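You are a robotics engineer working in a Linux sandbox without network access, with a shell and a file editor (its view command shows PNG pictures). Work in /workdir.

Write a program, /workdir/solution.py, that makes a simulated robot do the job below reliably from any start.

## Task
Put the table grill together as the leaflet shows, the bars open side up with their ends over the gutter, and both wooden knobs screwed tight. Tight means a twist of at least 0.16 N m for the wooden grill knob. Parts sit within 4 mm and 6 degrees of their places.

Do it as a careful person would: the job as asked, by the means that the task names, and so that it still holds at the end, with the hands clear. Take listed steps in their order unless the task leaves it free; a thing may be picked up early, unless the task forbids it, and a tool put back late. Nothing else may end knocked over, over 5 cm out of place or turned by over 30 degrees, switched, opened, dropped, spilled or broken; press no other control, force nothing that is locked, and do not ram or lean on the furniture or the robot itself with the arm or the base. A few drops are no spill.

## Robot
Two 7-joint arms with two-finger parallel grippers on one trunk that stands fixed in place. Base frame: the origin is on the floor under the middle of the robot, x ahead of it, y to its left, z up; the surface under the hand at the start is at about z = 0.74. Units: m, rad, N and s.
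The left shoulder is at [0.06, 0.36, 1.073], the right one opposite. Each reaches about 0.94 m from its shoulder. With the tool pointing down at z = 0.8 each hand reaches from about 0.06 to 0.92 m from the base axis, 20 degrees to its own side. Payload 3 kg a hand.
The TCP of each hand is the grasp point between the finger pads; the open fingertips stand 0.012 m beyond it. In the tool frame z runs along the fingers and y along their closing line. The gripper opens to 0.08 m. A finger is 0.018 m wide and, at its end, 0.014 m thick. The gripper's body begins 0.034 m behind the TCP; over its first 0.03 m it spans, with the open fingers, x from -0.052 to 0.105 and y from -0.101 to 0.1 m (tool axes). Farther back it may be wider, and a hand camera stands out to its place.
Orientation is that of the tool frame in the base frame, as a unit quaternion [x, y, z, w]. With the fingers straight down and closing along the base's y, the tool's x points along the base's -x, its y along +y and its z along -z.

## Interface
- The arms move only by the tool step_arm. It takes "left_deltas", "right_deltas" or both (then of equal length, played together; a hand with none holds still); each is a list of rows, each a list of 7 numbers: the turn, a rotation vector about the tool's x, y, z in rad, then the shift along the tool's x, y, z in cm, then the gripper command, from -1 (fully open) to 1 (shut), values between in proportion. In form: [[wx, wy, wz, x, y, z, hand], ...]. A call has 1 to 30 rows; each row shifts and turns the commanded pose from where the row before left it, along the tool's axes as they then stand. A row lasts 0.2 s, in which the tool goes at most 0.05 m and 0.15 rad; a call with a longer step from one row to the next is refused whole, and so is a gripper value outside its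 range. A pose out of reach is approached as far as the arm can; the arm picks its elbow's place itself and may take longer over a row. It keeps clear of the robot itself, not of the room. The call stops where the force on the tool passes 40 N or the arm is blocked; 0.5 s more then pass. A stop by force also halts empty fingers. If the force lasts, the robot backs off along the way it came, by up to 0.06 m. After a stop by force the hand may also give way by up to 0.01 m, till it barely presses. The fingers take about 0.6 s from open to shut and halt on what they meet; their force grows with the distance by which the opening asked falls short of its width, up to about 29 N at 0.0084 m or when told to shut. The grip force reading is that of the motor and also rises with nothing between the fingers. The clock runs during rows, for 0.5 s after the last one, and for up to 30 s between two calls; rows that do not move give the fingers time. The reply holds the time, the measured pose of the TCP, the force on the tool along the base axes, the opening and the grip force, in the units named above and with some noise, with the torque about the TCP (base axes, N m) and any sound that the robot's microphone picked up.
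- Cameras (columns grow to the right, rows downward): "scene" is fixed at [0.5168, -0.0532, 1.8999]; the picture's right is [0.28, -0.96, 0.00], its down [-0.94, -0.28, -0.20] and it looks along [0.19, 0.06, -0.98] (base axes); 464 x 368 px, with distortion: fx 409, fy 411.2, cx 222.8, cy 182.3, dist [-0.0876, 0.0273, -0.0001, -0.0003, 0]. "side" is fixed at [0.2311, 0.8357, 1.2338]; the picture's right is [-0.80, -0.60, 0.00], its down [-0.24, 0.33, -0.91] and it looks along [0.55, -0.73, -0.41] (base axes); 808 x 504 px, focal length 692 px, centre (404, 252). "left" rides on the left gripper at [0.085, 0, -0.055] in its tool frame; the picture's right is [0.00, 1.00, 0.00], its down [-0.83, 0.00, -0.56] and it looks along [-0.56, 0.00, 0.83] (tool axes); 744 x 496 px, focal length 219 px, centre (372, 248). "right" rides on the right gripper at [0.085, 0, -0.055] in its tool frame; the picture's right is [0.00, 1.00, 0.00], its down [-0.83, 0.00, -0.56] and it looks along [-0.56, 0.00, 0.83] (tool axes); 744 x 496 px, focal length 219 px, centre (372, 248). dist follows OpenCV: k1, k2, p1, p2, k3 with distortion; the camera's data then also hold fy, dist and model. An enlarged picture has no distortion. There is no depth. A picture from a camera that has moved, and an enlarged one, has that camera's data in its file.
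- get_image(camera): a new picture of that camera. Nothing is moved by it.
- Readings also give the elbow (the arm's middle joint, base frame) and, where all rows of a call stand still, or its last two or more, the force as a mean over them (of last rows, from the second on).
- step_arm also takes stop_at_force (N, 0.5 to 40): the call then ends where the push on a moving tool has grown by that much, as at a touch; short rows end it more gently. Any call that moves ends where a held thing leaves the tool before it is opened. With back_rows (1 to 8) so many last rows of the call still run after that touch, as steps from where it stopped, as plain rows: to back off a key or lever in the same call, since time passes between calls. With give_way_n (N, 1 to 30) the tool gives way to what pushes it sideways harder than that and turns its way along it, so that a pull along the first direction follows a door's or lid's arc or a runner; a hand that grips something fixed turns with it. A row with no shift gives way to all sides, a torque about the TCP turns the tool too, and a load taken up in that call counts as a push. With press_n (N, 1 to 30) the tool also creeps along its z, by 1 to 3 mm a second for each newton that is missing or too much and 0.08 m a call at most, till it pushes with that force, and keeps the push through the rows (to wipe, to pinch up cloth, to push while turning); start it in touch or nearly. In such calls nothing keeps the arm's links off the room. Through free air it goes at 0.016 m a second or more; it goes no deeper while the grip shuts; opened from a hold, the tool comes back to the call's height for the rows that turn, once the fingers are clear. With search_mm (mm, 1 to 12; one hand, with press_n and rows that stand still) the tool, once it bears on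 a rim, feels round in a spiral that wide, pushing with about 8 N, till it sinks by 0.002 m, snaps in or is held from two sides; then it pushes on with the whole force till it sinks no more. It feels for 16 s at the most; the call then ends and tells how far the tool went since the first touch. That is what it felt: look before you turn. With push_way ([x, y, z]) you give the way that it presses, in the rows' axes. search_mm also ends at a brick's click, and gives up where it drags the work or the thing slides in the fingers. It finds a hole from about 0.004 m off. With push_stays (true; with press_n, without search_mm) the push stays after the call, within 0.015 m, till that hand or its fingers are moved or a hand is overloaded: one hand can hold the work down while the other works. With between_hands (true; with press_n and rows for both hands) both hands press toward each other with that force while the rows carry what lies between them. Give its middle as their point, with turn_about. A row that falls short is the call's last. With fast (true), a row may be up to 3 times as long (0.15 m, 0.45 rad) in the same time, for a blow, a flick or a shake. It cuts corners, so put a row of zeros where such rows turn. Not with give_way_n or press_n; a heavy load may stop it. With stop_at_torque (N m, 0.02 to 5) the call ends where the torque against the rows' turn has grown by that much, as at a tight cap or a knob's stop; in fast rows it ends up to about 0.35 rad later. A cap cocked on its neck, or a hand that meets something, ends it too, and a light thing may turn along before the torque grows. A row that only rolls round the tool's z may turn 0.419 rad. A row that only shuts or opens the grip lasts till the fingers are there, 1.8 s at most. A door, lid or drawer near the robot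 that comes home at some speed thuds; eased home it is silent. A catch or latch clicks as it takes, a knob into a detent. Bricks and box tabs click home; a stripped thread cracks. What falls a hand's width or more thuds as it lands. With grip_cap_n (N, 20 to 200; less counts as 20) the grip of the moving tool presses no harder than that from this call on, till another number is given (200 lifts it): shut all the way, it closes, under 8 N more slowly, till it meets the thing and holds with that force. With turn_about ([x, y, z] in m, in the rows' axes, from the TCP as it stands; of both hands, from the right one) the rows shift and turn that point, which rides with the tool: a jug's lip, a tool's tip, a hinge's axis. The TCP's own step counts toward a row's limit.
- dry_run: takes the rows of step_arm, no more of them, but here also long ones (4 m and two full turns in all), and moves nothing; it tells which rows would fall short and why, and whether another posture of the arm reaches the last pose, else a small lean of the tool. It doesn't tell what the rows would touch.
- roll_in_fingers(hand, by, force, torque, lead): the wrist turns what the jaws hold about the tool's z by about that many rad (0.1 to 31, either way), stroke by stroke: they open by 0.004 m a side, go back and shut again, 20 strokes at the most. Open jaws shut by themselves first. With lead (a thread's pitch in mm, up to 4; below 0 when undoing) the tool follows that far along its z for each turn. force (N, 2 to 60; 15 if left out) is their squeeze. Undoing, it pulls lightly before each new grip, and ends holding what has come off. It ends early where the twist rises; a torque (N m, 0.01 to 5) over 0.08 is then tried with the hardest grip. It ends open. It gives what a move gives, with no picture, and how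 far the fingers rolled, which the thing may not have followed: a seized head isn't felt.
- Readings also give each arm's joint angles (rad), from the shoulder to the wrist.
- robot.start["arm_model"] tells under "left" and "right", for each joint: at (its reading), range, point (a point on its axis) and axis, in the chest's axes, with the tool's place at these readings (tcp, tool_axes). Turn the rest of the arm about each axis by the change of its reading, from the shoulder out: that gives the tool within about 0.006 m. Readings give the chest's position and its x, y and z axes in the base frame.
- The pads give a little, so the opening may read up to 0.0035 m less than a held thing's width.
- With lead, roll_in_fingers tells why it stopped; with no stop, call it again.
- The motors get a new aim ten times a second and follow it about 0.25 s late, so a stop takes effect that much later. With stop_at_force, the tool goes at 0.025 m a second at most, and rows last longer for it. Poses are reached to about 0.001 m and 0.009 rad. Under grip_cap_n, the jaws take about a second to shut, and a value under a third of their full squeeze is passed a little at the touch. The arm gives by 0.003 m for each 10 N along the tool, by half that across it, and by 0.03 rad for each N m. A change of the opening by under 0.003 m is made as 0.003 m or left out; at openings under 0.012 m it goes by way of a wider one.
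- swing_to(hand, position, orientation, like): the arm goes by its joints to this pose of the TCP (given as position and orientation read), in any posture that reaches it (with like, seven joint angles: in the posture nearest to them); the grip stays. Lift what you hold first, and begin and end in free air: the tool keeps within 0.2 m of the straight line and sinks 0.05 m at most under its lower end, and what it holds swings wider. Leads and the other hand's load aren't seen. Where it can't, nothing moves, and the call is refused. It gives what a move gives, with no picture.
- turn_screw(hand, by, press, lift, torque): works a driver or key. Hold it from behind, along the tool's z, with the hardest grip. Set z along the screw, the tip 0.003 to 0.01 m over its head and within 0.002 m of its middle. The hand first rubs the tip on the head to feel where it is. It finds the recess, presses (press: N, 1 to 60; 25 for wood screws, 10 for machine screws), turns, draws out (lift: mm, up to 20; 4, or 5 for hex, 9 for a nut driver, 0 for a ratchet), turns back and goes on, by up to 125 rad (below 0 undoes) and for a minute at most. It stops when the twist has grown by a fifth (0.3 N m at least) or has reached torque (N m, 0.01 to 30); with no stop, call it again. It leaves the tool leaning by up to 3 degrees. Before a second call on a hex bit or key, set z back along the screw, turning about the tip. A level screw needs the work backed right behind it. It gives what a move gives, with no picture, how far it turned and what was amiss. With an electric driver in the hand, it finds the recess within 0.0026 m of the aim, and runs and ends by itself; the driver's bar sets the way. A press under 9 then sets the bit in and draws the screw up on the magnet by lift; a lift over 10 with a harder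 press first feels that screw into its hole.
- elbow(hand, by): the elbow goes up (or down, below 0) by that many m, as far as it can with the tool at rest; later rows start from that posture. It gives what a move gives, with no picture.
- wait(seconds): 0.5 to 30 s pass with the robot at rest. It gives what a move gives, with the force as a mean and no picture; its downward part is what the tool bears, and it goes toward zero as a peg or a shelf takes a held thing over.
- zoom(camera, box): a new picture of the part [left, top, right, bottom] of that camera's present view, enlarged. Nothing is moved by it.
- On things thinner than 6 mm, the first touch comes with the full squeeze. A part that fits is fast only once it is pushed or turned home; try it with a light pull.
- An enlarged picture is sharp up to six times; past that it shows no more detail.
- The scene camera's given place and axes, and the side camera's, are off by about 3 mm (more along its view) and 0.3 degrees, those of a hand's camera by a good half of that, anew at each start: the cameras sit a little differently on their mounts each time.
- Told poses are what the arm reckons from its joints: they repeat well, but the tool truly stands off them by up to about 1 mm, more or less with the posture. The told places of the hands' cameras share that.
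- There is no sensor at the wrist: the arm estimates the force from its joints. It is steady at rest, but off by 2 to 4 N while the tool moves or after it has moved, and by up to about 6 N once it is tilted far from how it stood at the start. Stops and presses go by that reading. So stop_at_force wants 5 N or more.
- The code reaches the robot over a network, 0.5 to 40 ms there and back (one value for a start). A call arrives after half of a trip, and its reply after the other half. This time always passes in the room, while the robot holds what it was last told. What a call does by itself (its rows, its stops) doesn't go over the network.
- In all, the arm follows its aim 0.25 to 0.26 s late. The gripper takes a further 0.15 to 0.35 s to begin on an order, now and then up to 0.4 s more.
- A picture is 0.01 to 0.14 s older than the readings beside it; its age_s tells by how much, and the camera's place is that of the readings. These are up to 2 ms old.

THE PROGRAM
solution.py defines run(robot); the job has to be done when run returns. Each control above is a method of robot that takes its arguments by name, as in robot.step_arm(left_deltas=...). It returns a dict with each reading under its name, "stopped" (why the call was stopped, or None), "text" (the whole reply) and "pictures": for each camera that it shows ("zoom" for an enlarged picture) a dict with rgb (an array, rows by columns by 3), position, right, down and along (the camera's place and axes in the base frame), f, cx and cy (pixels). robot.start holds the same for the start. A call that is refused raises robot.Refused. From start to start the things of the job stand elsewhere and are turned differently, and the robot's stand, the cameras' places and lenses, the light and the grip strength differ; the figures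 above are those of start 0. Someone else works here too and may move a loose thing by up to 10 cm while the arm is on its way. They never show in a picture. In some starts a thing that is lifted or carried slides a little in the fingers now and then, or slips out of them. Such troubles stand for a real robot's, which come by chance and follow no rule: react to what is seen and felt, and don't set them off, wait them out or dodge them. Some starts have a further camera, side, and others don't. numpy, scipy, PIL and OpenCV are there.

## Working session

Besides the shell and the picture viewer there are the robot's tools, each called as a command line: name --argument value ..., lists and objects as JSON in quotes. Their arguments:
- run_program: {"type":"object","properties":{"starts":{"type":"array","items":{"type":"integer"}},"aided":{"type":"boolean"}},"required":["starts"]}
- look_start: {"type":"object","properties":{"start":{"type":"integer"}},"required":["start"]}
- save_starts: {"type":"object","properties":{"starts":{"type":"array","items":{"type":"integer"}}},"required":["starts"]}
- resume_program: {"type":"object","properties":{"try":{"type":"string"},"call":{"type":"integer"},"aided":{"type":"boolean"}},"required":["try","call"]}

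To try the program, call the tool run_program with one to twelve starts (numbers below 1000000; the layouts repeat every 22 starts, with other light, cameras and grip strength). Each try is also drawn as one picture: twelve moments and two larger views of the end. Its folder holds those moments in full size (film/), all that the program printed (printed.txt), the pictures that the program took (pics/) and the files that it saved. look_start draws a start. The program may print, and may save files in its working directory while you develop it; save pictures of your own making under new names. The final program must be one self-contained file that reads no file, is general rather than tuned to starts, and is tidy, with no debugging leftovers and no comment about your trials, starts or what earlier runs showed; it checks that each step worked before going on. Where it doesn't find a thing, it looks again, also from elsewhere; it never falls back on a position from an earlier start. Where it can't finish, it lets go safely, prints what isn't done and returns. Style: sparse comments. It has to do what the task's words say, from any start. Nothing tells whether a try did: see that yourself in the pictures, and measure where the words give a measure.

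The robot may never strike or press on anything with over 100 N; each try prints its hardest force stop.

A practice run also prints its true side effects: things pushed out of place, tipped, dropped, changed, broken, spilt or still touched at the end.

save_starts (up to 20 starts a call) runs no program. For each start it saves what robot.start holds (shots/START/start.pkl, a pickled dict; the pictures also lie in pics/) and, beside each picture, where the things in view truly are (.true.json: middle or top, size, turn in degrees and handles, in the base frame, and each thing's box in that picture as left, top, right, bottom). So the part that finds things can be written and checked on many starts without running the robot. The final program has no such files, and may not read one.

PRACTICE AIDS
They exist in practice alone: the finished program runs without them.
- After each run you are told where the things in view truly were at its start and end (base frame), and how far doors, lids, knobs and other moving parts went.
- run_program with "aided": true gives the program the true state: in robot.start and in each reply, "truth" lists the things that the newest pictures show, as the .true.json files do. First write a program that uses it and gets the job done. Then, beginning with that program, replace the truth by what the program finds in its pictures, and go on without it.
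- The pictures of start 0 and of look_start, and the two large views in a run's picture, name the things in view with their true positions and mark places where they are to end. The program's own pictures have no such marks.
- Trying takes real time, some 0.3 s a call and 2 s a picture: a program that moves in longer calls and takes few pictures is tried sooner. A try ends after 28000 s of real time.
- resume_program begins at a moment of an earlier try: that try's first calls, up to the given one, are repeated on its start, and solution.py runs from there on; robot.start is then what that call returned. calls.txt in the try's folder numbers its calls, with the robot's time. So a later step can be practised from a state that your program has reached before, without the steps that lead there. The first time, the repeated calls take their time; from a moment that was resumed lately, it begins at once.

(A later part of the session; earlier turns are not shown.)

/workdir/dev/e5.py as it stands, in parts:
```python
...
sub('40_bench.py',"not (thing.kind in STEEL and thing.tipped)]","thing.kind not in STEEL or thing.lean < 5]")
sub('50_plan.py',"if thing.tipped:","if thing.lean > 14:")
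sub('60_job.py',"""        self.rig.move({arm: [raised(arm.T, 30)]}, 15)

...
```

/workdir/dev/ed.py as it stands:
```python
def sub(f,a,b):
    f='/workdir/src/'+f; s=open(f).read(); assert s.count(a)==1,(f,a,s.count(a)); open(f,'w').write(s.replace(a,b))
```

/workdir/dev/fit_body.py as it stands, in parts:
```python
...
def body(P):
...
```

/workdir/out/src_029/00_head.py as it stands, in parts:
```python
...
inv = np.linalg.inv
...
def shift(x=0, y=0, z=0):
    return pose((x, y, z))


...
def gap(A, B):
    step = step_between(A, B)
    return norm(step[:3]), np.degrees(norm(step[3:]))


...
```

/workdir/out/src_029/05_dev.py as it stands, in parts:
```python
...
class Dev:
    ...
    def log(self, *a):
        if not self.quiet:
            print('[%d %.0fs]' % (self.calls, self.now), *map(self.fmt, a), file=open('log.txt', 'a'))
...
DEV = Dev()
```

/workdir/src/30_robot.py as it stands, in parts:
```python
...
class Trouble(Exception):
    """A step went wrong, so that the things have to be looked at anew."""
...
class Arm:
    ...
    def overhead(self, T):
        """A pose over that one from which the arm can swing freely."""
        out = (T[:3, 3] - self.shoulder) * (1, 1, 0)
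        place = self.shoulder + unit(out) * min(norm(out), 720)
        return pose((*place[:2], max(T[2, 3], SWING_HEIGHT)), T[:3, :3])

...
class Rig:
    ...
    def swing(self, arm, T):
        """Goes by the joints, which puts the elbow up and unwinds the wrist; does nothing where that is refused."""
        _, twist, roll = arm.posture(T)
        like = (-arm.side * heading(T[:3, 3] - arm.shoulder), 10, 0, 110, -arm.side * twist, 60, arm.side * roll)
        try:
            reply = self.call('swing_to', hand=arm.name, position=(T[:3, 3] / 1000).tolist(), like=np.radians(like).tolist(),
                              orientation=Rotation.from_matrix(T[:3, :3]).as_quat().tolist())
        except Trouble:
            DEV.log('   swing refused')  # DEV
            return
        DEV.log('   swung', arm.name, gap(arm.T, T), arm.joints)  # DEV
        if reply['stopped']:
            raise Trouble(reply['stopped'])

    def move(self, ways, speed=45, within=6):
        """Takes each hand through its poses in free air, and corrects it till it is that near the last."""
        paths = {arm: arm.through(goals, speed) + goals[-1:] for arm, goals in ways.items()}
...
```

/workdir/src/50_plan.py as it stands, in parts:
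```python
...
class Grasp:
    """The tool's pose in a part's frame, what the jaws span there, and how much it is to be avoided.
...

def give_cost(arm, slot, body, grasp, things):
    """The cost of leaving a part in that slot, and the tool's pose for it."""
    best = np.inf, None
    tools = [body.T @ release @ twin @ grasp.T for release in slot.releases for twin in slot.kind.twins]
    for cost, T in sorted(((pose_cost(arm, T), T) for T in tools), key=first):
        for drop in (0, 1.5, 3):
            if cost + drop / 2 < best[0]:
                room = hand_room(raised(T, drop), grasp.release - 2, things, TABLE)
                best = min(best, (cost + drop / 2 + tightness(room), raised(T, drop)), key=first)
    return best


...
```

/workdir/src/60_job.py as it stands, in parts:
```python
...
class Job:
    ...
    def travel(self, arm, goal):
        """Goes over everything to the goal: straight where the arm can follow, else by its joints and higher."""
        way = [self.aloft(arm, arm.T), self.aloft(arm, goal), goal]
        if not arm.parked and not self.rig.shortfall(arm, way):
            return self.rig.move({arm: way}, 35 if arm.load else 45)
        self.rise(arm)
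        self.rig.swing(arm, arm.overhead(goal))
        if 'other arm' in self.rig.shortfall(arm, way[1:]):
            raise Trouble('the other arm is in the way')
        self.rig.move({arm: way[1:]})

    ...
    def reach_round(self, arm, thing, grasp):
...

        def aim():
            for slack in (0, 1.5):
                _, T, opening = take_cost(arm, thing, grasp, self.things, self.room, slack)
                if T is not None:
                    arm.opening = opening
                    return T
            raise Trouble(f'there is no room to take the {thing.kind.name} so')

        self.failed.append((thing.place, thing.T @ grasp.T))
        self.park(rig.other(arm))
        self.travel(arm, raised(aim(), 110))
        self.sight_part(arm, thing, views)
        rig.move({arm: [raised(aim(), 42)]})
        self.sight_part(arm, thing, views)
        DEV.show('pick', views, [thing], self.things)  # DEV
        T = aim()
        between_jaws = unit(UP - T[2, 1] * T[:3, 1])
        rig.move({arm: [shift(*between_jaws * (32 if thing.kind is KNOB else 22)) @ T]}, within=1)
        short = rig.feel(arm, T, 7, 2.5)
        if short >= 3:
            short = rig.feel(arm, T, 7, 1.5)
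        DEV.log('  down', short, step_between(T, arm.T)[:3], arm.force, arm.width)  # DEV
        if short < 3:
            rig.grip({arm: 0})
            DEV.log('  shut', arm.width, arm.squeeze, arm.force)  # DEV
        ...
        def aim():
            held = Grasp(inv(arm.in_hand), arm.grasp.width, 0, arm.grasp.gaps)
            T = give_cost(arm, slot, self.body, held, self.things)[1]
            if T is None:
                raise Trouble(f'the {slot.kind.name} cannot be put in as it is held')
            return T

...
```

resume_program --try "030_start119" --call 95

```text
start 119: the program ran to its end; ended at 230 s after 38 calls; force stops 1, the hardest at 40 N; side effects: grill knob on the floor; grill knob on the floor; grill body is still touched; picture: runs/033_start119/film.png
truly, at the start (base frame, m): table grill body middle [0.727, 0.004, 0.781], turned 178.0 degrees; grill bar middle [0.805, 0.436, 0.766], turned -86.0 degrees; grill bar middle [0.808, 0.398, 0.766], turned -86.0 degrees; grill bar middle [0.811, 0.36, 0.766], turned -86.0 degrees; grill bar middle [0.813, 0.322, 0.766], turned -86.0 degrees; grill bar middle [0.816, 0.284, 0.766], turned -86.0 degrees; grill bar middle [0.819, 0.246, 0.766], turned -86.0 degrees; notched bearer middle [0.75, -0.255, 0.766], turned 0.0 degrees; notched bearer middle [0.75, -0.292, 0.766], turned 0.0 degrees; grease gutter middle [0.75, -0.34, 0.762], turned 0.0 degrees; fire brick middle [0.678, -0.394, 0.763], turned -90.0 degrees; fire brick middle [0.678, -0.458, 0.763], turned -90.0 degrees; fire brick middle [0.822, -0.394, 0.763], turned -90.0 degrees; fire brick middle [0.822, -0.458, 0.763], turned -90.0 degrees; wooden grill knob middle [0.59, 0.358, 0.756],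 turned 61.0 degrees; wooden grill knob middle [0.625, 0.287, 0.767], turned -179.0 degrees
truly, at the end (base frame, m): table grill body middle [0.725, 0.004, 0.781], turned 178.0 degrees; grill bar middle [0.805, 0.436, 0.766], turned -86.0 degrees; grill bar middle [0.808, 0.398, 0.766], turned -86.0 degrees; grill bar middle [0.811, 0.36, 0.766], turned -86.0 degrees; grill bar middle [0.813, 0.322, 0.766], turned -86.0 degrees; grill bar middle [0.816, 0.284, 0.766], turned -86.0 degrees; grill bar middle [0.819, 0.246, 0.766], turned -86.0 degrees; notched bearer middle [0.75, -0.255, 0.766], turned 0.0 degrees; notched bearer middle [0.75, -0.292, 0.766], turned 0.0 degrees; grease gutter middle [0.75, -0.34, 0.762], turned 0.0 degrees; fire brick middle [0.678, -0.394, 0.763], turned -90.0 degrees; fire brick middle [0.678, -0.458, 0.763], turned -90.0 degrees; fire brick middle [0.822, -0.394, 0.763], turned -90.0 degrees; fire brick middle [0.822, -0.458, 0.763], turned -90.0 degrees; wooden grill knob middle [0.23, 0.412, 0.016], turned -63.0 degrees; grill bar board middle [0.767, 0.338, 0.753], turned -86.0 degrees
left [   4.8   62.8   27.7   65.2  -28.8   58.7 -147.2] [ 370.   296.1 1151.9] [  1.   -0.   -0.   -0.   -1.    0.   -0.    0.   -1.  765.2  72.6 805.6] (np.float64(41.97972870637773), np.float64(-0.1524746999746294), np.float64(-159.43075113813592))
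right [-104.6  -54.9  125.1  107.1   58.6   51.8   -7.6] [ 196.9 -101.2 1216.2] [ -1.    0.    0.    0.    1.    0.    0.    0.   -1.  619.7 -96.8 805.4] (np.float64(185.5342510971618), np.float64(0.1848361684988082), np.float64(-26.618755885070613))
80
start 161.7  ([1.7 1.2 1.8] [ 0.1 -0.   0.   0.   0.  -0. ]) ([ 0.3 -2.   1.7] [ 0.1 -0.   0.  -0.   0.  -0. ])
fwd 12 2.9  ([6.4 1.1 2.2] [ 1.8  0.2 -0.2 -0.1 -0.3 -0.4]) ([5.3 1.4 0.5] [ 0.5  1.4  0.   0.1 -0.1 -0.3])
   back 0.7  ([-2.1  4.1  0.4] [ 0.6  0.3 -0.2  0.   0.1 -0.1]) ([-5.3  0.9  1.4] [ 0.7  0.3 -0.5 -0.1  0.  -0. ])
fwd 16 3.7  ([ 3.2 -1.8  0. ] [ 0.1 -1.5  0.1  0.  -0.6 -0.4]) ([-6.5  0.2  1. ] [-1.2 -0.6 -0.6  0.1  0.1 -0.4])
   back 0.7  ([-8.   5.1  2.2] [ 0.2  0.3 -0.3  0.   0.  -0. ]) ([ 1.1  0.3 -7.4] [ 0.3  0.3 -0.3  0.1 -0.  -0. ])
fwd 19 4.3  ([ 1.4 -1.7  0. ] [ 0.8 -1.5  0.  -0.1 -0.1 -0.3]) ([ 0.1 -0.3 -5.7] [-0.3 -0.4  0.1 -0.1 -0.2 -0.3])
   back 0.8  ([-4.5 -1.2 -1.7] [ 0.3 -0.4 -0.1  0.   0.  -0. ]) ([-1.2  0.4 -3.2] [ 0.2 -0.2  0.1 -0.   0.  -0. ])
fwd 22 4.9  ([ 0.8 -4.  -3.7] [ 0.2  0.3  0.5  0.1 -0.1 -0.2]) ([-1.6  2.8 -0.9] [-0.4  0.9  0.2 -0.2  0.4 -0.2])
   back 0.7  ([-3.4 -0.4 -0.7] [ 0.5  0.2  0.2  0.   0.  -0. ]) ([-6.2  2.3  3.7] [ 0.1  0.1  0.4  0.   0.2 -0. ])
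fwd 26 3.9 stopped in row 17 (right hand): the forc ([-5.4  2.6  1.3] [ 19.3  -3.8   0.3   0.1  -0.3 -14.4]) ([-1.5 -0.2  1.4] [-30.6  22.1   0.    0.1  -0.5 -14.4])
   back 1.4  ([ 1.3 -0.2 -3.5] [ 0.6 -0.1 -0.2  0.   0.2 -0. ]) ([-9.4  0.2  0.5] [ 0.1 -0.3 -0.4  0.1  0.1  0.1])
fwd 30 6.5  ([ 4.6 -1.5 -4.1] [ 0.6 -0.2  0.1  0.2 -0.4 -0.1]) ([-4.9  1.   1. ] [ 1.   0.4 -0.5  0.1 -0.4 -0.2])
   back 0.7  ([-2.9  1.2  0.8] [ 0.4 -0.2  0.2 -0.  -0.  -0.1]) ([-2.6 -2.1 -2.1] [ 0.4 -0.2  0.3 -0.   0.  -0.1])
```

```bash
cd /workdir/runs; grep -h "swing " 02[2-9]*/log.txt | cut -c1-260 | sed 's/^\[[^]]*\]//' | sort | uniq -c | sort -rn | head -12; grep -c "swing refused" 030*/log.txt; grep -l "swing " 02[4-9]*/log.txt | tr '\n' ' '; grep -v "review" 030_start111/log.txt | sed -n 20,28p | cut -c1-250;  grep -v "review" 025_start78/log.txt | sed -n 8,16p | cut -c1-250
```

```text
     11     swing swing_to was refused: it found no way there; nothing moved
030_start110/log.txt:0
030_start111/log.txt:0
030_start112/log.txt:0
030_start113/log.txt:0
030_start114/log.txt:0
030_start115/log.txt:0
030_start116/log.txt:0
030_start117/log.txt:0
030_start118/log.txt:0
030_start119/log.txt:1
030_start120/log.txt:0
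024_start58/log.txt 025_start80/log.txt [76 98s]   weighed bearer [ 799.8 -244.3  765.7] yaw 0.0 pitch 0.1 roll -6.4 m 0.47 err[-0.2 -2.3 -0.3] 0 0.62 -> bearer [ 799.7 -243.   765.5] yaw -0.1 pitch 0.0 roll -0.3 m 0.56 err[-0.3 -1.  -0.5] 0 0.71
[76 98s]   parts (4 2 1 6 2)
[76 98s] brinks (inf 29.83) False
[76 98s] body way ((752 57 -158) (744 46 -158) (744 46 -143) (732 34 -128) (714 28 -113) (670 20 -90)) ([-105.   -86.5   65. ] [105.   86.5  65. ])
[77 127s]    swung right (0.42 0.22) [ -42.8  -51.5   19.2  170.9   51.9   61.7 -101.7]
[82 140s]    swung right (0.55 0.13) [26.6 28.6 -1.2 87.3  0.8 64.   4. ]
[87 142s]    body [752.2  57.4 740.1] yaw -159.0 pitch 0.0 roll -0.0 m 0.44 err[-0.1 -0.2  0.1] 0
[92 152s]    ! step_arm stopped in row 15 (right hand): the force on the tool passed its limit at 40 N (the readings are from after the stop) | 
[92 152s] slid stopped in row 15 (right hand): the force on the tool passed its limit at 40 N (the readings are from after the stop); the commanded pose is now the measured one ((2.90 21.80 [-6.   2.3  3.1] (215.14 60.99)) (2.90 22.00 [0.5 1.5 0.9] (
[29 24s]   parts (4 2 1 6 2)
[29 24s] brinks (inf inf) False
[29 24s] body way ((738 58 0) (690 -26 0) (690 -26 -15) (690 -26 -30) (690 -26 -45) (684 -26 -60) (630 -50 -90)) ([-70.   86.5  65. ] [ 67.5 -86.5  65.7])
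[30 58s]    swung right (0.33 0.17) [ -43.   -51.6   19.6  170.9   52.1   61.9 -101.6]
[34 65s]    swung right (0.66 0.17) [  27.3   27.8   -2.8   91.7   -5.2   49.8 -151.2]
[39 67s]    body [739.2  58.4 740.5] yaw -0.9 pitch -0.0 roll -0.0 m 0.39 err[ 0.9 -0.1  0.5] 0
[46 81s]    ! step_arm stopped in row 22 (left hand): the force on the tool passed its limit at 40 N (the readings are from after the stop) | 
[46 81s] slid stopped in row 22 (left hand): the force on the tool passed its limit at 40 N (the readings are from after the stop); the commanded pose is now the measured one ((2.70 45.00 [ 0.1 -2.1 -3. ] (103.78 88.32)) (2.70 44.60 [-8.5 -3.9  3.7] 
[51 84s]    body [694.7 -15.9 740.6] yaw -1.5 pitch 0.0 roll -0.0 m 0.40 err[ 0.3 -0.4  0.6] 1
```

```bash
cd /workdir/runs; grep -n -B14 -A3 "does not stay put" 030_start115/log.txt | grep -v "swung\|review" | cut -c1-210 | head -60;  grep -n -B6 -A1 "no room to take" 030_start118/log.txt | cut -c1-210
```

```text
60-[126 172s] == fill brick [-31.5   0.   32.5]
61-[126 172s] plan 12.60 right [ 825.8 -508.7  762.3] [-0.   0.   9.5] [ 0.  0. -1.]
62-[129 178s]   seen brick [ 822.8 -508.1  762. ] yaw 0.1 pitch 0.7 roll -0.1 m 0.68 err[ 0.8 -0.1 -1. ] 1
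63-[131 180s]   seen brick [ 822.7 -508.2  762.1] yaw 0.1 pitch 0.6 roll -0.3 m 0.63 err[ 0.7 -0.2 -0.9] 1
64-[133 183s]   down 0.81 [-0.   0.   0.8] [-1.3 -0.2  3.1] 79.90
65-[134 186s]   shut 44.90 33.90 [-1.6 -0.5  2.6]
66-[141 194s]    body [652.2 -41.8 740.4] yaw -89.6 pitch 0.1 roll -0.1 m 0.42 err[0.7 0.2 0.4] 0
67-[141 194s]   held brick [652.5 -10.3 808.1] yaw 0.3 pitch 0.1 roll -0.7 m 0.45 err[ 1.5 -0.3 -0.9] 0 slid [-0.1 -0.4 -1.3  0.7 -0.1 -0.1]
68-[146 204s]    body [651.7 -41.7 740.5] yaw -89.7 pitch 0.1 roll -0.0 m 0.41 err[0.2 0.3 0.5] 0
69-[146 204s]   held brick [652.6 -11.1 806.8] yaw -179.6 pitch -0.2 roll -0.5 m 0.45 err[-1.4 -0.1 -0.2] 0 slid [ 0.6  0.6 -0.1  0.7  0.2  0. ]
70-[151 213s]    body [652.2 -41.9 740.5] yaw -89.6 pitch 0.1 roll -0.0 m 0.41 err[0.7 0.1 0.5] 0
71-[151 213s]   held brick [652.1 -10.1 807. ] yaw 0.3 pitch -0.0 roll 0.3 m 0.45 err[ 1.1 -0.1 -0. ] 0 slid [-0.4 -0.6  0.2 -0.3 -0.2  0. ]
72-[156 222s]    body [651.8 -41.8 740.6] yaw -89.7 pitch 0.1 roll -0.0 m 0.40 err[0.3 0.2 0.6] 0
73-[156 222s]   held brick [652.2 -10.6 807.4] yaw -179.9 pitch -0.2 roll -0.4 m 0.45 err[-0.8  0.4 -0.6] 0 slid [ 0.5  0.6 -0.2  0.5  0.2  0. ]
74:[158 231s] !!!!!!!! TROUBLE the brick does not stay put in the fingers
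76-[178 247s] survey body [652.4 -42.5 740.7] yaw -89.7 pitch 0.1 roll -0.0 m 0.44 err[ 0.9 -0.5  0.7] 0
77-[178 247s] == fill brick [-31.5   0.   32.5]
79-[185 258s]    body [652.1 -42.  740.6] yaw -89.6 pitch 0.1 roll -0.1 m 0.41 err[0.6 0.  0.6] 0
80-[185 258s]   held brick [650.1 -11.5 807.9] yaw 0.6 pitch -0.0 roll 0.9 m 0.44 err[ 1.1 -0.5 -0.1] 0 slid [-0.5 -0.6  0.1 -0.6 -0.3  0. ]
81-[191 268s]    body [651.7 -41.9 740.7] yaw -89.6 pitch 0.1 roll -0.0 m 0.41 err[0.2 0.1 0.7] 0
82-[191 268s]   held brick [652.5 -11.5 806.6] yaw -179.5 pitch -0.2 roll -0.4 m 0.45 err[-0.5 -0.5 -0.4] 1 slid [ 0.5  0.6 -0.1  0.4  0.3  0. ]
83-[196 277s]    body [652.2 -42.  740.6] yaw -89.6 pitch 0.1 roll -0.1 m 0.40 err[0.7 0.  0.6] 0
84-[196 277s]   held brick [652.1 -10.5 807.1] yaw 0.2 pitch 0.5 roll 0.4 m 0.44 err[ 1.1 -0.5 -0.9] 1 slid [-0.4 -0.6  0.1 -0.4 -0.2 -0. ]
85-[201 286s]    body [651.6 -41.8 740.6] yaw -89.6 pitch 0.1 roll -0.0 m 0.40 err[0.1 0.2 0.6] 0
86-[201 286s]   held brick [652.1 -10.9 807.3] yaw -179.7 pitch -0.1 roll 0.7 m 0.44 err[-0.9  0.1 -0.7] 0 slid [ 0.4  0.7 -0.  -0.4  0.  -0.1]
87:[203 295s] !!!!!!!! TROUBLE the brick does not stay put in the fingers
88-[208 309s]    ! step_arm stopped in row 24 (right hand): the force on the tool changed by as much as was asked | 
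89-[208 309s]   put down [ 823.1 -508.4  771.2] [ 824.7 -508.2  772.6]
213-[419 540s]   review bar [637.8  55.9 828. ] yaw 0.3 pitch 2.6 roll -0.4 m 0.50 err[ 0.8  0.9 -0. ] 3 (1.15 0.39) 0.51
214-[419 540s]   parts (4 2 1 6 2)
215-[419 540s] == fill knob [173.   0.  88.]
216-[419 540s] plan 13.24 left [625.5 234.2 776.9] [12.  0.  2.] [-0.7  0.  -0.7]
217-[420 551s]    swung right (0.51 0.06) [ -42.8  -51.7   19.4  170.9   51.9   61.8 -101.5]
218-[425 565s]   seen knob [624.2 235.6 777.5] yaw 175.1 pitch 89.9 roll -40.0 m 0.60 err[0.2 1.6 0.5] 0
219:[425 565s] !!!!!!!! TROUBLE there is no room to take the knob so
220-[430 573s]    swung left (0.37 0.16) [ -42.9  -51.5   19.5  170.8   51.7   61.9 -101.2]
```

```bash
cd /workdir/dev && python3 - <<'EOF'
from ed import sub
sub('50_plan.py', '''def give_cost(arm, slot, body, grasp, things):
    """The cost of leaving a part in that slot, and the tool's pose for it."""
    best = np.inf, None
    tools = [body.T @ release @ twin @ grasp.T for release in slot.releases for twin in slot.kind.twins]
    for cost, T in sorted(((pose_cost(arm, T), T) for T in tools), key=first):
''', '''def give_cost(arm, slot, body, grasp, things, near=None):
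    """The cost of leaving a part in that slot, and the tool's pose for it; one that is like near is preferred."""
    best = np.inf, None
    tools = [body.T @ release @ twin @ grasp.T for release in slot.releases for twin in slot.kind.twins]
    costs = [pose_cost(arm, T) + (0 if near is None else gap(near, T)[1] / 8) for T in tools]
    for cost, T in sorted(zip(costs, tools), key=first):
''')
sub('60_job.py', '''        def aim():
            held = Grasp(inv(arm.in_hand), arm.grasp.width, 0, arm.grasp.gaps)
            T = give_cost(arm, slot, self.body, held, self.things)[1]
''', '''        def aim(near=None):
            held = Grasp(inv(arm.in_hand), arm.grasp.width, 0, arm.grasp.gaps)
            T = give_cost(arm, slot, self.body, held, self.things, near)[1]
''')
sub('60_job.py', '''            T = aim()
            far, angle''', '''            T = aim(arm.T)
            far, angle''')
sub('30_robot.py', '''        """Goes by the joints, which puts the elbow up and unwinds the wrist; does nothing where that is refused."""''',
 '''        """Goes by the joints, which puts the elbow up and unwinds the wrist; tells whether it found a way."""''')
sub('30_robot.py', '''            DEV.log('   swing refused')  # DEV
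            return
''', '''            DEV.log('   swing refused')  # DEV
            return False
''')
sub('30_robot.py', '''            raise Trouble(reply['stopped'])

    def move''', '''            raise Trouble(reply['stopped'])
        return True

    def move''')
sub('60_job.py', '''        self.rig.swing(arm, arm.overhead(goal))
''', '''        if not self.rig.swing(arm, arm.overhead(goal)):
            self.rig.swing(arm, arm.overhead(shift(y=150 * arm.side) @ goal))
''')
EOF
python3 build.py; grep -n -B3 -A3 "swing " ../runs/024_start58/log.txt ../runs/025_start80/log.txt | cut -c1-200 | head -40
```

```text
../runs/024_start58/log.txt-27-[71 99s] brinks (inf 28.29) False
../runs/024_start58/log.txt-28-[71 99s] body way ((769 15 177) (732 -2 177) (738 -2 -167) (738 -2 -152) (738 -2 -137) (720 -2 -122) (702 -2 -107) (680 -10 -90)) ([ -0.  -86.5  65. ] [105.   86.5  65. 
../runs/024_start58/log.txt-29-[72 133s]    swung right (0.36 0.14) [ -42.8  -51.4   19.4  170.8   51.8   61.8 -101.3]
../runs/024_start58/log.txt:30:[76 143s]    swing swing_to was refused: it found no way there; nothing moved
../runs/024_start58/log.txt-31-[81 148s]    body [769.6  15.9 740.3] yaw 178.0 pitch 0.0 roll -0.0 m 0.39 err[0.2 0.3 0.3] 0
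../runs/024_start58/log.txt-32-[88 173s] slid None ((3.50 25.90 [13.7  1.5  1.4] (3.01 0.44)) (3.20 25.70 [-12.5   3.8  -0.3] (1.99 0.37)))
../runs/024_start58/log.txt-33-[94 178s]    body [681.5  -8.4 740.1] yaw -91.5 pitch 0.0 roll -0.0 m 0.46 err[-1.  -0.1  0.1] 0
--
../runs/025_start80/log.txt-24-[69 101s] brinks (inf 28.95) False
../runs/025_start80/log.txt-25-[69 101s] body way ((770 16 178) (738 4 178) (744 4 -166) (744 4 -151) (744 10 -136) (726 -2 -121) (708 -2 -106) (680 0 -90)) ([ -0.  -86.5  65. ] [105.   86.5  65. ])
../runs/025_start80/log.txt-26-[70 134s]    swung right (0.14 0.24) [ -43.   -51.3   19.5  170.8   51.9   61.9 -101.5]
../runs/025_start80/log.txt:27:[74 145s]    swing swing_to was refused: it found no way there; nothing moved
../runs/025_start80/log.txt-28-[79 150s]    body [770.5  17.4 740.6] yaw 178.3 pitch -0.1 roll -0.0 m 0.41 err[1.1 1.9 0.6] 0
../runs/025_start80/log.txt-29-[86 175s] slid None ((3.00 37.20 [16.1 -0.1 -0.5] (2.62 0.51)) (2.90 37.90 [-9.6  3.5  0.9] (1.65 0.36)))
../runs/025_start80/log.txt-30-[92 179s]    body [680.5   0.4 740.5] yaw -90.4 pitch -0.0 roll 0.0 m 0.46 err[-0.   1.7  0.5] 1
```

run_program --starts '[121,122,123,124,125,126,127,128,129,130,131]' --aided true

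```text
start 121: the program ran to its end; ended at 1092 s after 552 calls; force stops 0; side effects: none; picture: runs/034_start121/film.png
truly, at the start (base frame, m): table grill body middle [0.74, -0.181, 0.781], turned -1.0 degrees; grill bar middle [0.763, 0.344, 0.766], turned -84.0 degrees; grill bar middle [0.767, 0.306, 0.766], turned -84.0 degrees; grill bar middle [0.772, 0.268, 0.766], turned -84.0 degrees; grill bar middle [0.776, 0.231, 0.766], turned -84.0 degrees; grill bar middle [0.78, 0.193, 0.766], turned -84.0 degrees; grill bar middle [0.784, 0.155, 0.766], turned -84.0 degrees; notched bearer middle [0.75, -0.356, 0.766], turned 1.0 degrees; notched bearer middle [0.751, -0.393, 0.766], turned 1.0 degrees; grease gutter middle [0.752, -0.441, 0.762], turned 1.0 degrees; fire brick middle [0.681, -0.497, 0.763], turned -89.0 degrees; fire brick middle [0.683, -0.561, 0.763], turned -89.0 degrees; fire brick middle [0.825, -0.493, 0.763], turned -89.0 degrees; fire brick middle [0.827, -0.557, 0.763], turned -89.0 degrees; wooden grill knob middle [0.623, 0.235, 0.767], turned 137.0 degrees; wooden grill knob middle [0.627, 0.183, 0.777], turned -174.0 degrees
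truly, at the end (base frame, m): table grill body middle [0.613, -0.06, 0.781], turned -89.0 degrees; grill bar middle [0.622, 0.002, 0.828], turned -89.0 degrees; grill bar middle [0.624, 0.044, 0.828], turned -89.0 degrees; grill bar middle [0.626, -0.04, 0.828], turned 91.0 degrees; grill bar middle [0.625, -0.082, 0.828], turned 91.0 degrees; grill bar middle [0.626, -0.124, 0.828], turned 91.0 degrees; grill bar middle [0.624, -0.166, 0.828], turned -89.0 degrees; notched bearer middle [0.558, -0.062, 0.811], turned 91.0 degrees; notched bearer middle [0.702, -0.06, 0.817], turned 90.0 degrees; grease gutter middle [0.528, -0.06, 0.797], turned 91.0 degrees; fire brick middle [0.631, -0.155, 0.772], turned -89.0 degrees; fire brick middle [0.63, -0.093, 0.772], turned -89.0 degrees; fire brick middle [0.629, 0.036, 0.772], turned -89.0 degrees; fire brick middle [0.63, -0.028, 0.772], turned -89.0 degrees; wooden grill knob middle [0.628, 0.113, 0.828], turned -165.0 degrees; wooden grill knob middle [0.632, -0.233, 0.828], turned 156.0 degrees

start 122: the program ran to its end; ended at 1147 s after 602 calls; force stops 0; side effects: none; picture: runs/034_start122/film.png
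truly, at the start (base frame, m): table grill body middle [0.738, 0.041, 0.781], turned -1.0 degrees; grill bar middle [0.796, 0.442, 0.766], turned -102.0 degrees; grill bar middle [0.788, 0.404, 0.766], turned -102.0 degrees; grill bar middle [0.78, 0.367, 0.766], turned -102.0 degrees; grill bar middle [0.772, 0.33, 0.766], turned -102.0 degrees; grill bar middle [0.764, 0.293, 0.766], turned -102.0 degrees; grill bar middle [0.756, 0.256, 0.766], turned -102.0 degrees; notched bearer middle [0.726, -0.257, 0.766], turned 0.0 degrees; notched bearer middle [0.726, -0.294, 0.766], turned 0.0 degrees; grease gutter middle [0.727, -0.342, 0.762], turned 0.0 degrees; fire brick middle [0.655, -0.396, 0.763], turned -90.0 degrees; fire brick middle [0.655, -0.46, 0.763], turned -90.0 degrees; fire brick middle [0.799, -0.396, 0.763], turned -90.0 degrees; fire brick middle [0.799, -0.46, 0.763], turned -90.0 degrees; wooden grill knob middle [0.581, 0.439, 0.76], turned 108.0 degrees; wooden grill knob middle [0.608, 0.18, 0.756], turned 92.0 degrees
truly, at the end (base frame, m): table grill body middle [0.623, -0.049, 0.781], turned -89.0 degrees; grill bar middle [0.633, 0.013, 0.828], turned -89.0 degrees; grill bar middle [0.634, 0.055, 0.828], turned -89.0 degrees; grill bar middle [0.634, -0.029, 0.828], turned 91.0 degrees; grill bar middle [0.635, -0.071, 0.828], turned 91.0 degrees; grill bar middle [0.635, -0.113, 0.828], turned 91.0 degrees; grill bar middle [0.634, -0.155, 0.828], turned -89.0 degrees; notched bearer middle [0.713, -0.049, 0.817], turned 91.0 degrees; notched bearer middle [0.568, -0.051, 0.811], turned 91.0 degrees; grease gutter middle [0.537, -0.051, 0.797], turned 91.0 degrees; fire brick middle [0.641, -0.144, 0.772], turned -89.0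 degrees; fire brick middle [0.641, -0.081, 0.772], turned -89.0 degrees; fire brick middle [0.639, 0.047, 0.772], turned -89.0 degrees; fire brick middle [0.639, -0.017, 0.772], turned -89.0 degrees; wooden grill knob middle [0.638, 0.124, 0.828], turned -5.0 degrees; wooden grill knob middle [0.643, -0.222, 0.828], turned 157.0 degrees

start 123: the program ran to its end; ended at 1147 s after 630 calls; force stops 0; side effects: none; picture: runs/034_start123/film.png
truly, at the start (base frame, m): table grill body middle [0.76, -0.064, 0.781], turned -94.0 degrees; grill bar middle [0.845, 0.38, 0.766], turned -90.0 degrees; grill bar middle [0.845, 0.342, 0.766], turned -90.0 degrees; grill bar middle [0.845, 0.304, 0.766], turned -90.0 degrees; grill bar middle [0.845, 0.266, 0.766], turned -90.0 degrees; grill bar middle [0.845, 0.228, 0.766], turned -90.0 degrees; grill bar middle [0.845, 0.19, 0.766], turned -90.0 degrees; notched bearer middle [0.8, -0.305, 0.766], turned 0.0 degrees; notched bearer middle [0.8, -0.342, 0.766], turned 0.0 degrees; grease gutter middle [0.8, -0.39, 0.762], turned 0.0 degrees; fire brick middle [0.728, -0.444, 0.763], turned -90.0 degrees; fire brick middle [0.728, -0.508, 0.763], turned -90.0 degrees; fire brick middle [0.872, -0.444, 0.763], turned -90.0 degrees; fire brick middle [0.872, -0.508, 0.763], turned -90.0 degrees; wooden grill knob middle [0.699, 0.285, 0.767], turned 102.0 degrees; wooden grill knob middle [0.668, 0.209, 0.767], turned 143.0 degrees
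truly, at the end (base frame, m): table grill body middle [0.655, -0.041, 0.781], turned -90.0 degrees; grill bar middle [0.667, 0.022, 0.828], turned -90.0 degrees; grill bar middle [0.666, 0.064, 0.828], turned -90.0 degrees; grill bar middle [0.667, -0.02, 0.828], turned 90.0 degrees; grill bar middle [0.667, -0.062, 0.828], turned 90.0 degrees; grill bar middle [0.668, -0.104, 0.828], turned 90.0 degrees; grill bar middle [0.666, -0.146, 0.828], turned -90.0 degrees; notched bearer middle [0.744, -0.041, 0.817], turned 90.0 degrees; notched bearer middle [0.601, -0.041, 0.811], turned 90.0 degrees; grease gutter middle [0.569, -0.04, 0.797], turned 90.0 degrees; fire brick middle [0.671, -0.136, 0.772], turned -90.0 degrees; fire brick middle [0.671, -0.074, 0.772], turned -90.0 degrees; fire brick middle [0.673, 0.055, 0.772], turned -90.0 degrees; fire brick middle [0.673, -0.01, 0.772], turned -90.0 degrees; wooden grill knob middle [0.673, 0.132, 0.828], turned 56.0 degrees; wooden grill knob middle [0.672, -0.214, 0.828], turned 159.0 degrees
Setback: the brick is not where it was
Setback: stopped in row 5 (left hand): the held thing left the tool; the commanded pose is now the measured one

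start 124: the program ran to its end; ended at 1365 s after 732 calls; force stops 1, the hardest at 40 N; side effects: none; picture: runs/034_start124/film.png
truly, at the start (base frame, m): table grill body middle [0.77, 0.033, 0.781], turned 178.0 degrees; grill bar middle [0.833, 0.484, 0.766], turned -87.0 degrees; grill bar middle [0.835, 0.446, 0.766], turned -87.0 degrees; grill bar middle [0.837, 0.408, 0.766], turned -87.0 degrees; grill bar middle [0.839, 0.37, 0.766], turned -87.0 degrees; grill bar middle [0.841, 0.332, 0.766], turned -87.0 degrees; grill bar middle [0.844, 0.294, 0.766], turned -87.0 degrees; notched bearer middle [0.8, -0.205, 0.766], turned 0.0 degrees; notched bearer middle [0.8, -0.242, 0.766], turned 0.0 degrees; grease gutter middle [0.8, -0.29, 0.762], turned 0.0 degrees; fire brick middle [0.728, -0.344, 0.763], turned -90.0 degrees; fire brick middle [0.728, -0.408, 0.763], turned -90.0 degrees; fire brick middle [0.872, -0.344, 0.763], turned -90.0 degrees; fire brick middle [0.872, -0.408, 0.763], turned -90.0 degrees; wooden grill knob middle [0.641, 0.475, 0.767], turned 28.0 degrees; wooden grill knob middle [0.694, 0.209, 0.756], turned -86.0 degrees
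truly, at the end (base frame, m): table grill body middle [0.662, -0.001, 0.781], turned -91.0 degrees; grill bar middle [0.676, 0.103, 0.828], turned -91.0 degrees; grill bar middle [0.674, 0.061, 0.828], turned 89.0 degrees; grill bar middle [0.674, 0.019, 0.828], turned 89.0 degrees; grill bar middle [0.673, -0.023, 0.828], turned 89.0 degrees; grill bar middle [0.673, -0.065, 0.828], turned 89.0 degrees; grill bar middle [0.671, -0.107, 0.828], turned -91.0 degrees; notched bearer middle [0.752, -0.003, 0.817], turned 89.0 degrees; notched bearer middle [0.608, -0.001, 0.811], turned 89.0 degrees; grease gutter middle [0.577, 0.001, 0.797], turned 89.0 degrees; fire brick middle [0.678, -0.095, 0.772], turned -91.0 degrees; fire brick middle [0.678, -0.034, 0.772], turned -91.0 degrees; fire brick middle [0.68, 0.095, 0.772], turned -90.0 degrees; fire brick middle [0.68, 0.03, 0.772], turned -91.0 degrees; wooden grill knob middle [0.677, -0.174, 0.828], turned -179.0 degrees; wooden grill knob middle [0.682, 0.172, 0.828], turned 127.0 degrees
Setback: the body did not follow
Setback: stopped in row 20 (left hand): the held thing left the tool; the commanded pose is now the measured one

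start 125: the program ran to its end; ended at 1178 s after 647 calls; force stops 0; side effects: none; picture: runs/034_start125/film.png
truly, at the start (base frame, m): table grill body middle [0.734, 0.052, 0.781], turned -90.0 degrees; grill bar middle [0.795, 0.48, 0.766], turned -90.0 degrees; grill bar middle [0.795, 0.442, 0.766], turned -90.0 degrees; grill bar middle [0.795, 0.404, 0.766], turned -90.0 degrees; grill bar middle [0.795, 0.366, 0.766], turned -90.0 degrees; grill bar middle [0.795, 0.328, 0.766], turned -90.0 degrees; grill bar middle [0.795, 0.29, 0.766], turned -90.0 degrees; notched bearer middle [0.75, -0.205, 0.766], turned 0.0 degrees; notched bearer middle [0.75, -0.242, 0.766], turned 0.0 degrees; grease gutter middle [0.75, -0.29, 0.762], turned 0.0 degrees; fire brick middle [0.678, -0.344, 0.763], turned -90.0 degrees; fire brick middle [0.678, -0.408, 0.763], turned -90.0 degrees; fire brick middle [0.822, -0.344, 0.763], turned -90.0 degrees; fire brick middle [0.822, -0.408, 0.763], turned -90.0 degrees; wooden grill knob middle [0.613, 0.439, 0.767], turned 44.0 degrees; wooden grill knob middle [0.613, 0.322, 0.767], turned -102.0 degrees
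truly, at the end (base frame, m): table grill body middle [0.624, 0.04, 0.781], turned -90.0 degrees; grill bar middle [0.633, 0.102, 0.828], turned -90.0 degrees; grill bar middle [0.634, 0.144, 0.828], turned -90.0 degrees; grill bar middle [0.634, 0.06, 0.828], turned 90.0 degrees; grill bar middle [0.634, 0.018, 0.828], turned 90.0 degrees; grill bar middle [0.636, -0.024, 0.828], turned 90.0 degrees; grill bar middle [0.636, -0.065, 0.828], turned -90.0 degrees; notched bearer middle [0.714, 0.04, 0.817], turned 90.0 degrees; notched bearer middle [0.57, 0.039, 0.811], turned 90.0 degrees; grease gutter middle [0.538, 0.041, 0.797], turned 90.0 degrees; fire brick middle [0.641, -0.055, 0.772], turned -90.0 degrees; fire brick middle [0.64, 0.007, 0.772], turned -90.0 degrees; fire brick middle [0.641, 0.136, 0.772], turned -90.0 degrees; fire brick middle [0.642, 0.072, 0.772], turned -90.0 degrees; wooden grill knob middle [0.641, 0.213, 0.828], turned 91.0 degrees; wooden grill knob middle [0.642, -0.133, 0.828], turned 123.0 degrees

start 126: the program ran to its end; ended at 1235 s after 669 calls; force stops 0; side effects: none; picture: runs/034_start126/film.png
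truly, at the start (base frame, m): table grill body middle [0.712, -0.117, 0.781], turned -92.0 degrees; grill bar middle [0.805, 0.342, 0.766], turned -89.0 degrees; grill bar middle [0.806, 0.304, 0.766], turned -89.0 degrees; grill bar middle [0.806, 0.266, 0.766], turned -89.0 degrees; grill bar middle [0.807, 0.228, 0.766], turned -89.0 degrees; grill bar middle [0.808, 0.19, 0.766], turned -89.0 degrees; grill bar middle [0.808, 0.152, 0.766], turned -89.0 degrees; notched bearer middle [0.75, -0.355, 0.766], turned 0.0 degrees; notched bearer middle [0.75, -0.392, 0.766], turned 0.0 degrees; grease gutter middle [0.75, -0.44, 0.762], turned 0.0 degrees; fire brick middle [0.678, -0.494, 0.763], turned -90.0 degrees; fire brick middle [0.678, -0.558, 0.763], turned -90.0 degrees; fire brick middle [0.896, -0.263, 0.752], turned -161.0 degrees; fire brick middle [0.822, -0.558, 0.763], turned -90.0 degrees; wooden grill knob middle [0.546, 0.222, 0.756], turned 48.0 degrees; wooden grill knob middle [0.631, 0.137, 0.767], turned 61.0 degrees
truly, at the end (base frame, m): table grill body middle [0.624, -0.06, 0.781], turned -90.0 degrees; grill bar middle [0.636, 0.002, 0.828], turned -90.0 degrees; grill bar middle [0.634, 0.044, 0.828], turned -90.0 degrees; grill bar middle [0.634, -0.04, 0.828], turned 90.0 degrees; grill bar middle [0.634, -0.082, 0.828], turned 90.0 degrees; grill bar middle [0.635, -0.124, 0.828], turned 90.0 degrees; grill bar middle [0.633, -0.166, 0.828], turned -90.0 degrees; notched bearer middle [0.713, -0.061, 0.817], turned 90.0 degrees; notched bearer middle [0.57, -0.061, 0.811], turned 90.0 degrees; grease gutter middle [0.538, -0.059, 0.797], turned 90.0 degrees; fire brick middle [0.641, -0.154, 0.772], turned -90.0 degrees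; fire brick middle [0.641, 0.035, 0.772], turned -90.0 degrees; fire brick middle [0.64, -0.029, 0.772], turned 90.0 degrees; fire brick middle [0.641, -0.093, 0.772], turned -90.0 degrees; wooden grill knob middle [0.641, -0.233, 0.828], turned 129.0 degrees; wooden grill knob middle [0.642, 0.113, 0.828], turned -121.0 degrees

start 127: the program ran to its end; ended at 1213 s after 604 calls; force stops 0; side effects: none; picture: runs/034_start127/film.png
truly, at the start (base frame, m): table grill body middle [0.733, -0.007, 0.781], turned -93.0 degrees; grill bar middle [0.845, 0.43, 0.766], turned -90.0 degrees; grill bar middle [0.845, 0.392, 0.766], turned -90.0 degrees; grill bar middle [0.845, 0.354, 0.766], turned -90.0 degrees; grill bar middle [0.845, 0.316, 0.766], turned -90.0 degrees; grill bar middle [0.845, 0.278, 0.766], turned -90.0 degrees; grill bar middle [0.845, 0.24, 0.766], turned -90.0 degrees; notched bearer middle [0.8, -0.255, 0.766], turned 0.0 degrees; notched bearer middle [0.8, -0.292, 0.766], turned 0.0 degrees; grease gutter middle [0.8, -0.34, 0.762], turned 0.0 degrees; fire brick middle [0.728, -0.394, 0.763], turned -90.0 degrees; fire brick middle [0.641, -0.457, 0.762], turned -86.0 degrees; fire brick middle [0.872, -0.394, 0.763], turned -90.0 degrees; fire brick middle [0.872, -0.458, 0.763], turned -90.0 degrees; wooden grill knob middle [0.685, 0.361, 0.767], turned 23.0 degrees; wooden grill knob middle [0.691, 0.25, 0.767], turned -53.0 degrees
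truly, at the end (base frame, m): table grill body middle [0.664, -0.019, 0.781], turned -90.0 degrees; grill bar middle [0.676, 0.043, 0.828], turned -90.0 degrees; grill bar middle [0.676, 0.085, 0.828], turned -90.0 degrees; grill bar middle [0.677, 0.001, 0.828], turned 90.0 degrees; grill bar middle [0.676, -0.041, 0.828], turned 90.0 degrees; grill bar middle [0.676, -0.083, 0.828], turned 90.0 degrees; grill bar middle [0.676, -0.124, 0.828], turned -90.0 degrees; notched bearer middle [0.754, -0.02, 0.817], turned 90.0 degrees; notched bearer middle [0.61, -0.02, 0.811], turned 90.0 degrees; grease gutter middle [0.578, -0.019, 0.797], turned 90.0 degrees; fire brick middle [0.681, -0.113, 0.772], turned -90.0 degrees; fire brick middle [0.681, -0.052, 0.772], turned -90.0 degrees; fire brick middle [0.681, 0.074, 0.772], turned -90.0 degrees; fire brick middle [0.681, 0.011, 0.772], turned -90.0 degrees; wooden grill knob middle [0.682, 0.154, 0.828], turned 46.0 degrees; wooden grill knob middle [0.681, -0.192, 0.828], turned 22.0 degrees

start 128: the program ran to its end; ended at 1121 s after 594 calls; force stops 0; side effects: none; picture: runs/034_start128/film.png
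truly, at the start (base frame, m): table grill body middle [0.771, -0.019, 0.781], turned -93.0 degrees; grill bar middle [0.866, 0.431, 0.766], turned -95.0 degrees; grill bar middle [0.863, 0.393, 0.766], turned -95.0 degrees; grill bar middle [0.86, 0.355, 0.766], turned -95.0 degrees; grill bar middle [0.857, 0.317, 0.766], turned -95.0 degrees; grill bar middle [0.854, 0.279, 0.766], turned -95.0 degrees; grill bar middle [0.85, 0.241, 0.766], turned -95.0 degrees; notched bearer middle [0.8, -0.255, 0.766], turned 0.0 degrees; notched bearer middle [0.8, -0.292, 0.766], turned 0.0 degrees; grease gutter middle [0.8, -0.34, 0.762], turned 0.0 degrees; fire brick middle [0.728, -0.394, 0.763], turned -90.0 degrees; fire brick middle [0.728, -0.458, 0.763], turned -90.0 degrees; fire brick middle [0.872, -0.394, 0.763], turned -90.0 degrees; fire brick middle [0.872, -0.458, 0.763], turned -90.0 degrees; wooden grill knob middle [0.696, 0.418, 0.767], turned -19.0 degrees; wooden grill knob middle [0.665, 0.264, 0.767], turned 37.0 degrees
truly, at the end (base frame, m): table grill body middle [0.664, -0.02, 0.781], turned -90.0 degrees; grill bar middle [0.675, 0.042, 0.828], turned -90.0 degrees; grill bar middle [0.675, 0.084, 0.828], turned -90.0 degrees; grill bar middle [0.677, 0.0, 0.828], turned 90.0 degrees; grill bar middle [0.675, -0.042, 0.828], turned 90.0 degrees; grill bar middle [0.676, -0.084, 0.828], turned 90.0 degrees; grill bar middle [0.676, -0.126, 0.828], turned -90.0 degrees; notched bearer middle [0.754, -0.021, 0.817], turned 90.0 degrees; notched bearer middle [0.61, -0.02, 0.811], turned 90.0 degrees; grease gutter middle [0.579, -0.02, 0.797], turned 90.0 degrees; fire brick middle [0.681, -0.116, 0.772], turned -90.0 degrees; fire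 brick middle [0.681, -0.052, 0.772], turned -91.0 degrees; fire brick middle [0.681, 0.076, 0.772], turned -90.0 degrees; fire brick middle [0.681, 0.012, 0.772], turned -90.0 degrees; wooden grill knob middle [0.681, -0.193, 0.828], turned -139.0 degrees; wooden grill knob middle [0.683, 0.153, 0.828], turned 93.0 degrees

start 129: the program ran to its end; ended at 1075 s after 564 calls; force stops 0; side effects: none; picture: runs/034_start129/film.png
truly, at the start (base frame, m): table grill body middle [0.738, 0.088, 0.781], turned -94.0 degrees; grill bar middle [0.795, 0.53, 0.766], turned -90.0 degrees; grill bar middle [0.795, 0.492, 0.766], turned -90.0 degrees; grill bar middle [0.795, 0.454, 0.766], turned -90.0 degrees; grill bar middle [0.795, 0.416, 0.766], turned -90.0 degrees; grill bar middle [0.795, 0.378, 0.766], turned -90.0 degrees; grill bar middle [0.795, 0.34, 0.766], turned -90.0 degrees; notched bearer middle [0.747, -0.155, 0.766], turned -2.0 degrees; notched bearer middle [0.745, -0.192, 0.766], turned -2.0 degrees; grease gutter middle [0.743, -0.24, 0.762], turned -2.0 degrees; fire brick middle [0.67, -0.291, 0.763], turned -92.0 degrees; fire brick middle [0.667, -0.355, 0.763], turned -92.0 degrees; fire brick middle [0.813, -0.297, 0.763], turned -92.0 degrees; fire brick middle [0.811, -0.36, 0.763], turned -92.0 degrees; wooden grill knob middle [0.562, 0.473, 0.756], turned 110.0 degrees; wooden grill knob middle [0.65, 0.364, 0.767], turned 115.0 degrees
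truly, at the end (base frame, m): table grill body middle [0.615, 0.071, 0.781], turned -90.0 degrees; grill bar middle [0.626, 0.133, 0.828], turned -90.0 degrees; grill bar middle [0.625, 0.175, 0.828], turned -90.0 degrees; grill bar middle [0.625, 0.091, 0.828], turned 90.0 degrees; grill bar middle [0.625, 0.05, 0.828], turned 90.0 degrees; grill bar middle [0.626, 0.007, 0.828], turned 90.0 degrees; grill bar middle [0.627, -0.034, 0.828], turned -90.0 degrees; notched bearer middle [0.705, 0.07, 0.817], turned 90.0 degrees; notched bearer middle [0.56, 0.071, 0.811], turned 90.0 degrees; grease gutter middle [0.529, 0.071, 0.797], turned 90.0 degrees; fire brick middle [0.631, -0.025, 0.772], turned -90.0 degrees; fire brick middle [0.631, 0.039, 0.772], turned -90.0 degrees; fire brick middle [0.632, 0.167, 0.772], turned -90.0 degrees; fire brick middle [0.632, 0.104, 0.772], turned -90.0 degrees; wooden grill knob middle [0.632, 0.244, 0.828], turned 4.0 degrees; wooden grill knob middle [0.633, -0.102, 0.828], turned 172.0 degrees

start 130: the program ran to its end; ended at 1211 s after 678 calls; force stops 0; side effects: none; picture: runs/034_start130/film.png
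truly, at the start (base frame, m): table grill body middle [0.735, -0.053, 0.781], turned -85.0 degrees; grill bar middle [0.795, 0.38, 0.766], turned -90.0 degrees; grill bar middle [0.795, 0.342, 0.766], turned -90.0 degrees; grill bar middle [0.568, 0.315, 0.748], turned 4.0 degrees; grill bar middle [0.795, 0.266, 0.766], turned -90.0 degrees; grill bar middle [0.795, 0.228, 0.766], turned -90.0 degrees; grill bar middle [0.795, 0.19, 0.766], turned -90.0 degrees; notched bearer middle [0.743, -0.312, 0.766], turned 0.0 degrees; notched bearer middle [0.743, -0.349, 0.766], turned 0.0 degrees; grease gutter middle [0.852, -0.38, 0.762], turned -179.0 degrees; fire brick middle [0.67, -0.451, 0.763], turned -90.0 degrees; fire brick middle [0.67, -0.515, 0.763], turned -90.0 degrees; fire brick middle [0.814, -0.451, 0.763], turned -90.0 degrees; fire brick middle [0.814, -0.515, 0.763], turned -90.0 degrees; wooden grill knob middle [0.657, 0.311, 0.767], turned -30.0 degrees; wooden grill knob middle [0.645, 0.196, 0.767], turned 6.0 degrees
truly, at the end (base frame, m): table grill body middle [0.625, -0.05, 0.781], turned -90.0 degrees; grill bar middle [0.637, -0.03, 0.828], turned -90.0 degrees; grill bar middle [0.635, -0.072, 0.828], turned 90.0 degrees; grill bar middle [0.635, 0.012, 0.828], turned -90.0 degrees; grill bar middle [0.635, -0.114, 0.828], turned -90.0 degrees; grill bar middle [0.635, 0.054, 0.828], turned -90.0 degrees; grill bar middle [0.635, -0.156, 0.828], turned -90.0 degrees; notched bearer middle [0.57, -0.051, 0.811], turned 90.0 degrees; notched bearer middle [0.715, -0.051, 0.817], turned 90.0 degrees; grease gutter middle [0.539, -0.049, 0.797], turned -90.0 degrees; fire brick middle [0.642, -0.146, 0.772], turned -90.0 degrees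; fire brick middle [0.642, -0.082, 0.772], turned -90.0 degrees; fire brick middle [0.641, 0.044, 0.772], turned -90.0 degrees; fire brick middle [0.642, -0.019, 0.772], turned -90.0 degrees; wooden grill knob middle [0.642, -0.223, 0.828], turned -159.0 degrees; wooden grill knob middle [0.642, 0.123, 0.828], turned -129.0 degrees
Setback: stopped in row 5 (left hand): the held thing left the tool; the commanded pose is now the measured one
Setback: stopped in row 5 (left hand): the held thing left the tool; the commanded pose is now the measured one

start 131: the program ran to its end; ended at 1176 s after 622 calls; force stops 0; side effects: none; picture: runs/034_start131/film.png
truly, at the start (base frame, m): table grill body middle [0.746, -0.063, 0.781], turned -42.0 degrees; grill bar middle [0.813, 0.39, 0.766], turned -86.0 degrees; grill bar middle [0.816, 0.352, 0.766], turned -86.0 degrees; grill bar middle [0.819, 0.314, 0.766], turned -86.0 degrees; grill bar middle [0.822, 0.276, 0.766], turned -86.0 degrees; grill bar middle [0.825, 0.238, 0.766], turned -86.0 degrees; grill bar middle [0.827, 0.2, 0.766], turned -86.0 degrees; notched bearer middle [0.8, -0.305, 0.766], turned 0.0 degrees; notched bearer middle [0.8, -0.342, 0.766], turned 0.0 degrees; grease gutter middle [0.8, -0.39, 0.762], turned 0.0 degrees; fire brick middle [0.728, -0.444, 0.763], turned -90.0 degrees; fire brick middle [0.728, -0.508, 0.763], turned -90.0 degrees; fire brick middle [0.872, -0.444, 0.763], turned -90.0 degrees; fire brick middle [0.872, -0.508, 0.763], turned -90.0 degrees; wooden grill knob middle [0.635, 0.288, 0.767], turned -171.0 degrees; wooden grill knob middle [0.65, 0.18, 0.767], turned 178.0 degrees
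truly, at the end (base frame, m): table grill body middle [0.663, -0.02, 0.781], turned -90.0 degrees; grill bar middle [0.674, 0.042, 0.828], turned -90.0 degrees; grill bar middle [0.672, 0.084, 0.828], turned -90.0 degrees; grill bar middle [0.674, 0.0, 0.828], turned 90.0 degrees; grill bar middle [0.674, -0.042, 0.828], turned 90.0 degrees; grill bar middle [0.674, -0.084, 0.828], turned 90.0 degrees; grill bar middle [0.674, -0.126, 0.828], turned -90.0 degrees; notched bearer middle [0.752, -0.021, 0.817], turned 90.0 degrees; notched bearer middle [0.609, -0.022, 0.811], turned 90.0 degrees; grease gutter middle [0.577, -0.022, 0.797], turned 90.0 degrees; fire brick middle [0.68, -0.116, 0.772], turned -90.0 degrees; fire brick middle [0.68, -0.052, 0.772], turned -90.0 degrees; fire brick middle [0.68, 0.074, 0.772], turned -90.0 degrees; fire brick middle [0.68, 0.012, 0.772], turned -89.0 degrees; wooden grill knob middle [0.681, -0.193, 0.828], turned -132.0 degrees; wooden grill knob middle [0.68, 0.153, 0.828], turned -20.0 degrees
```

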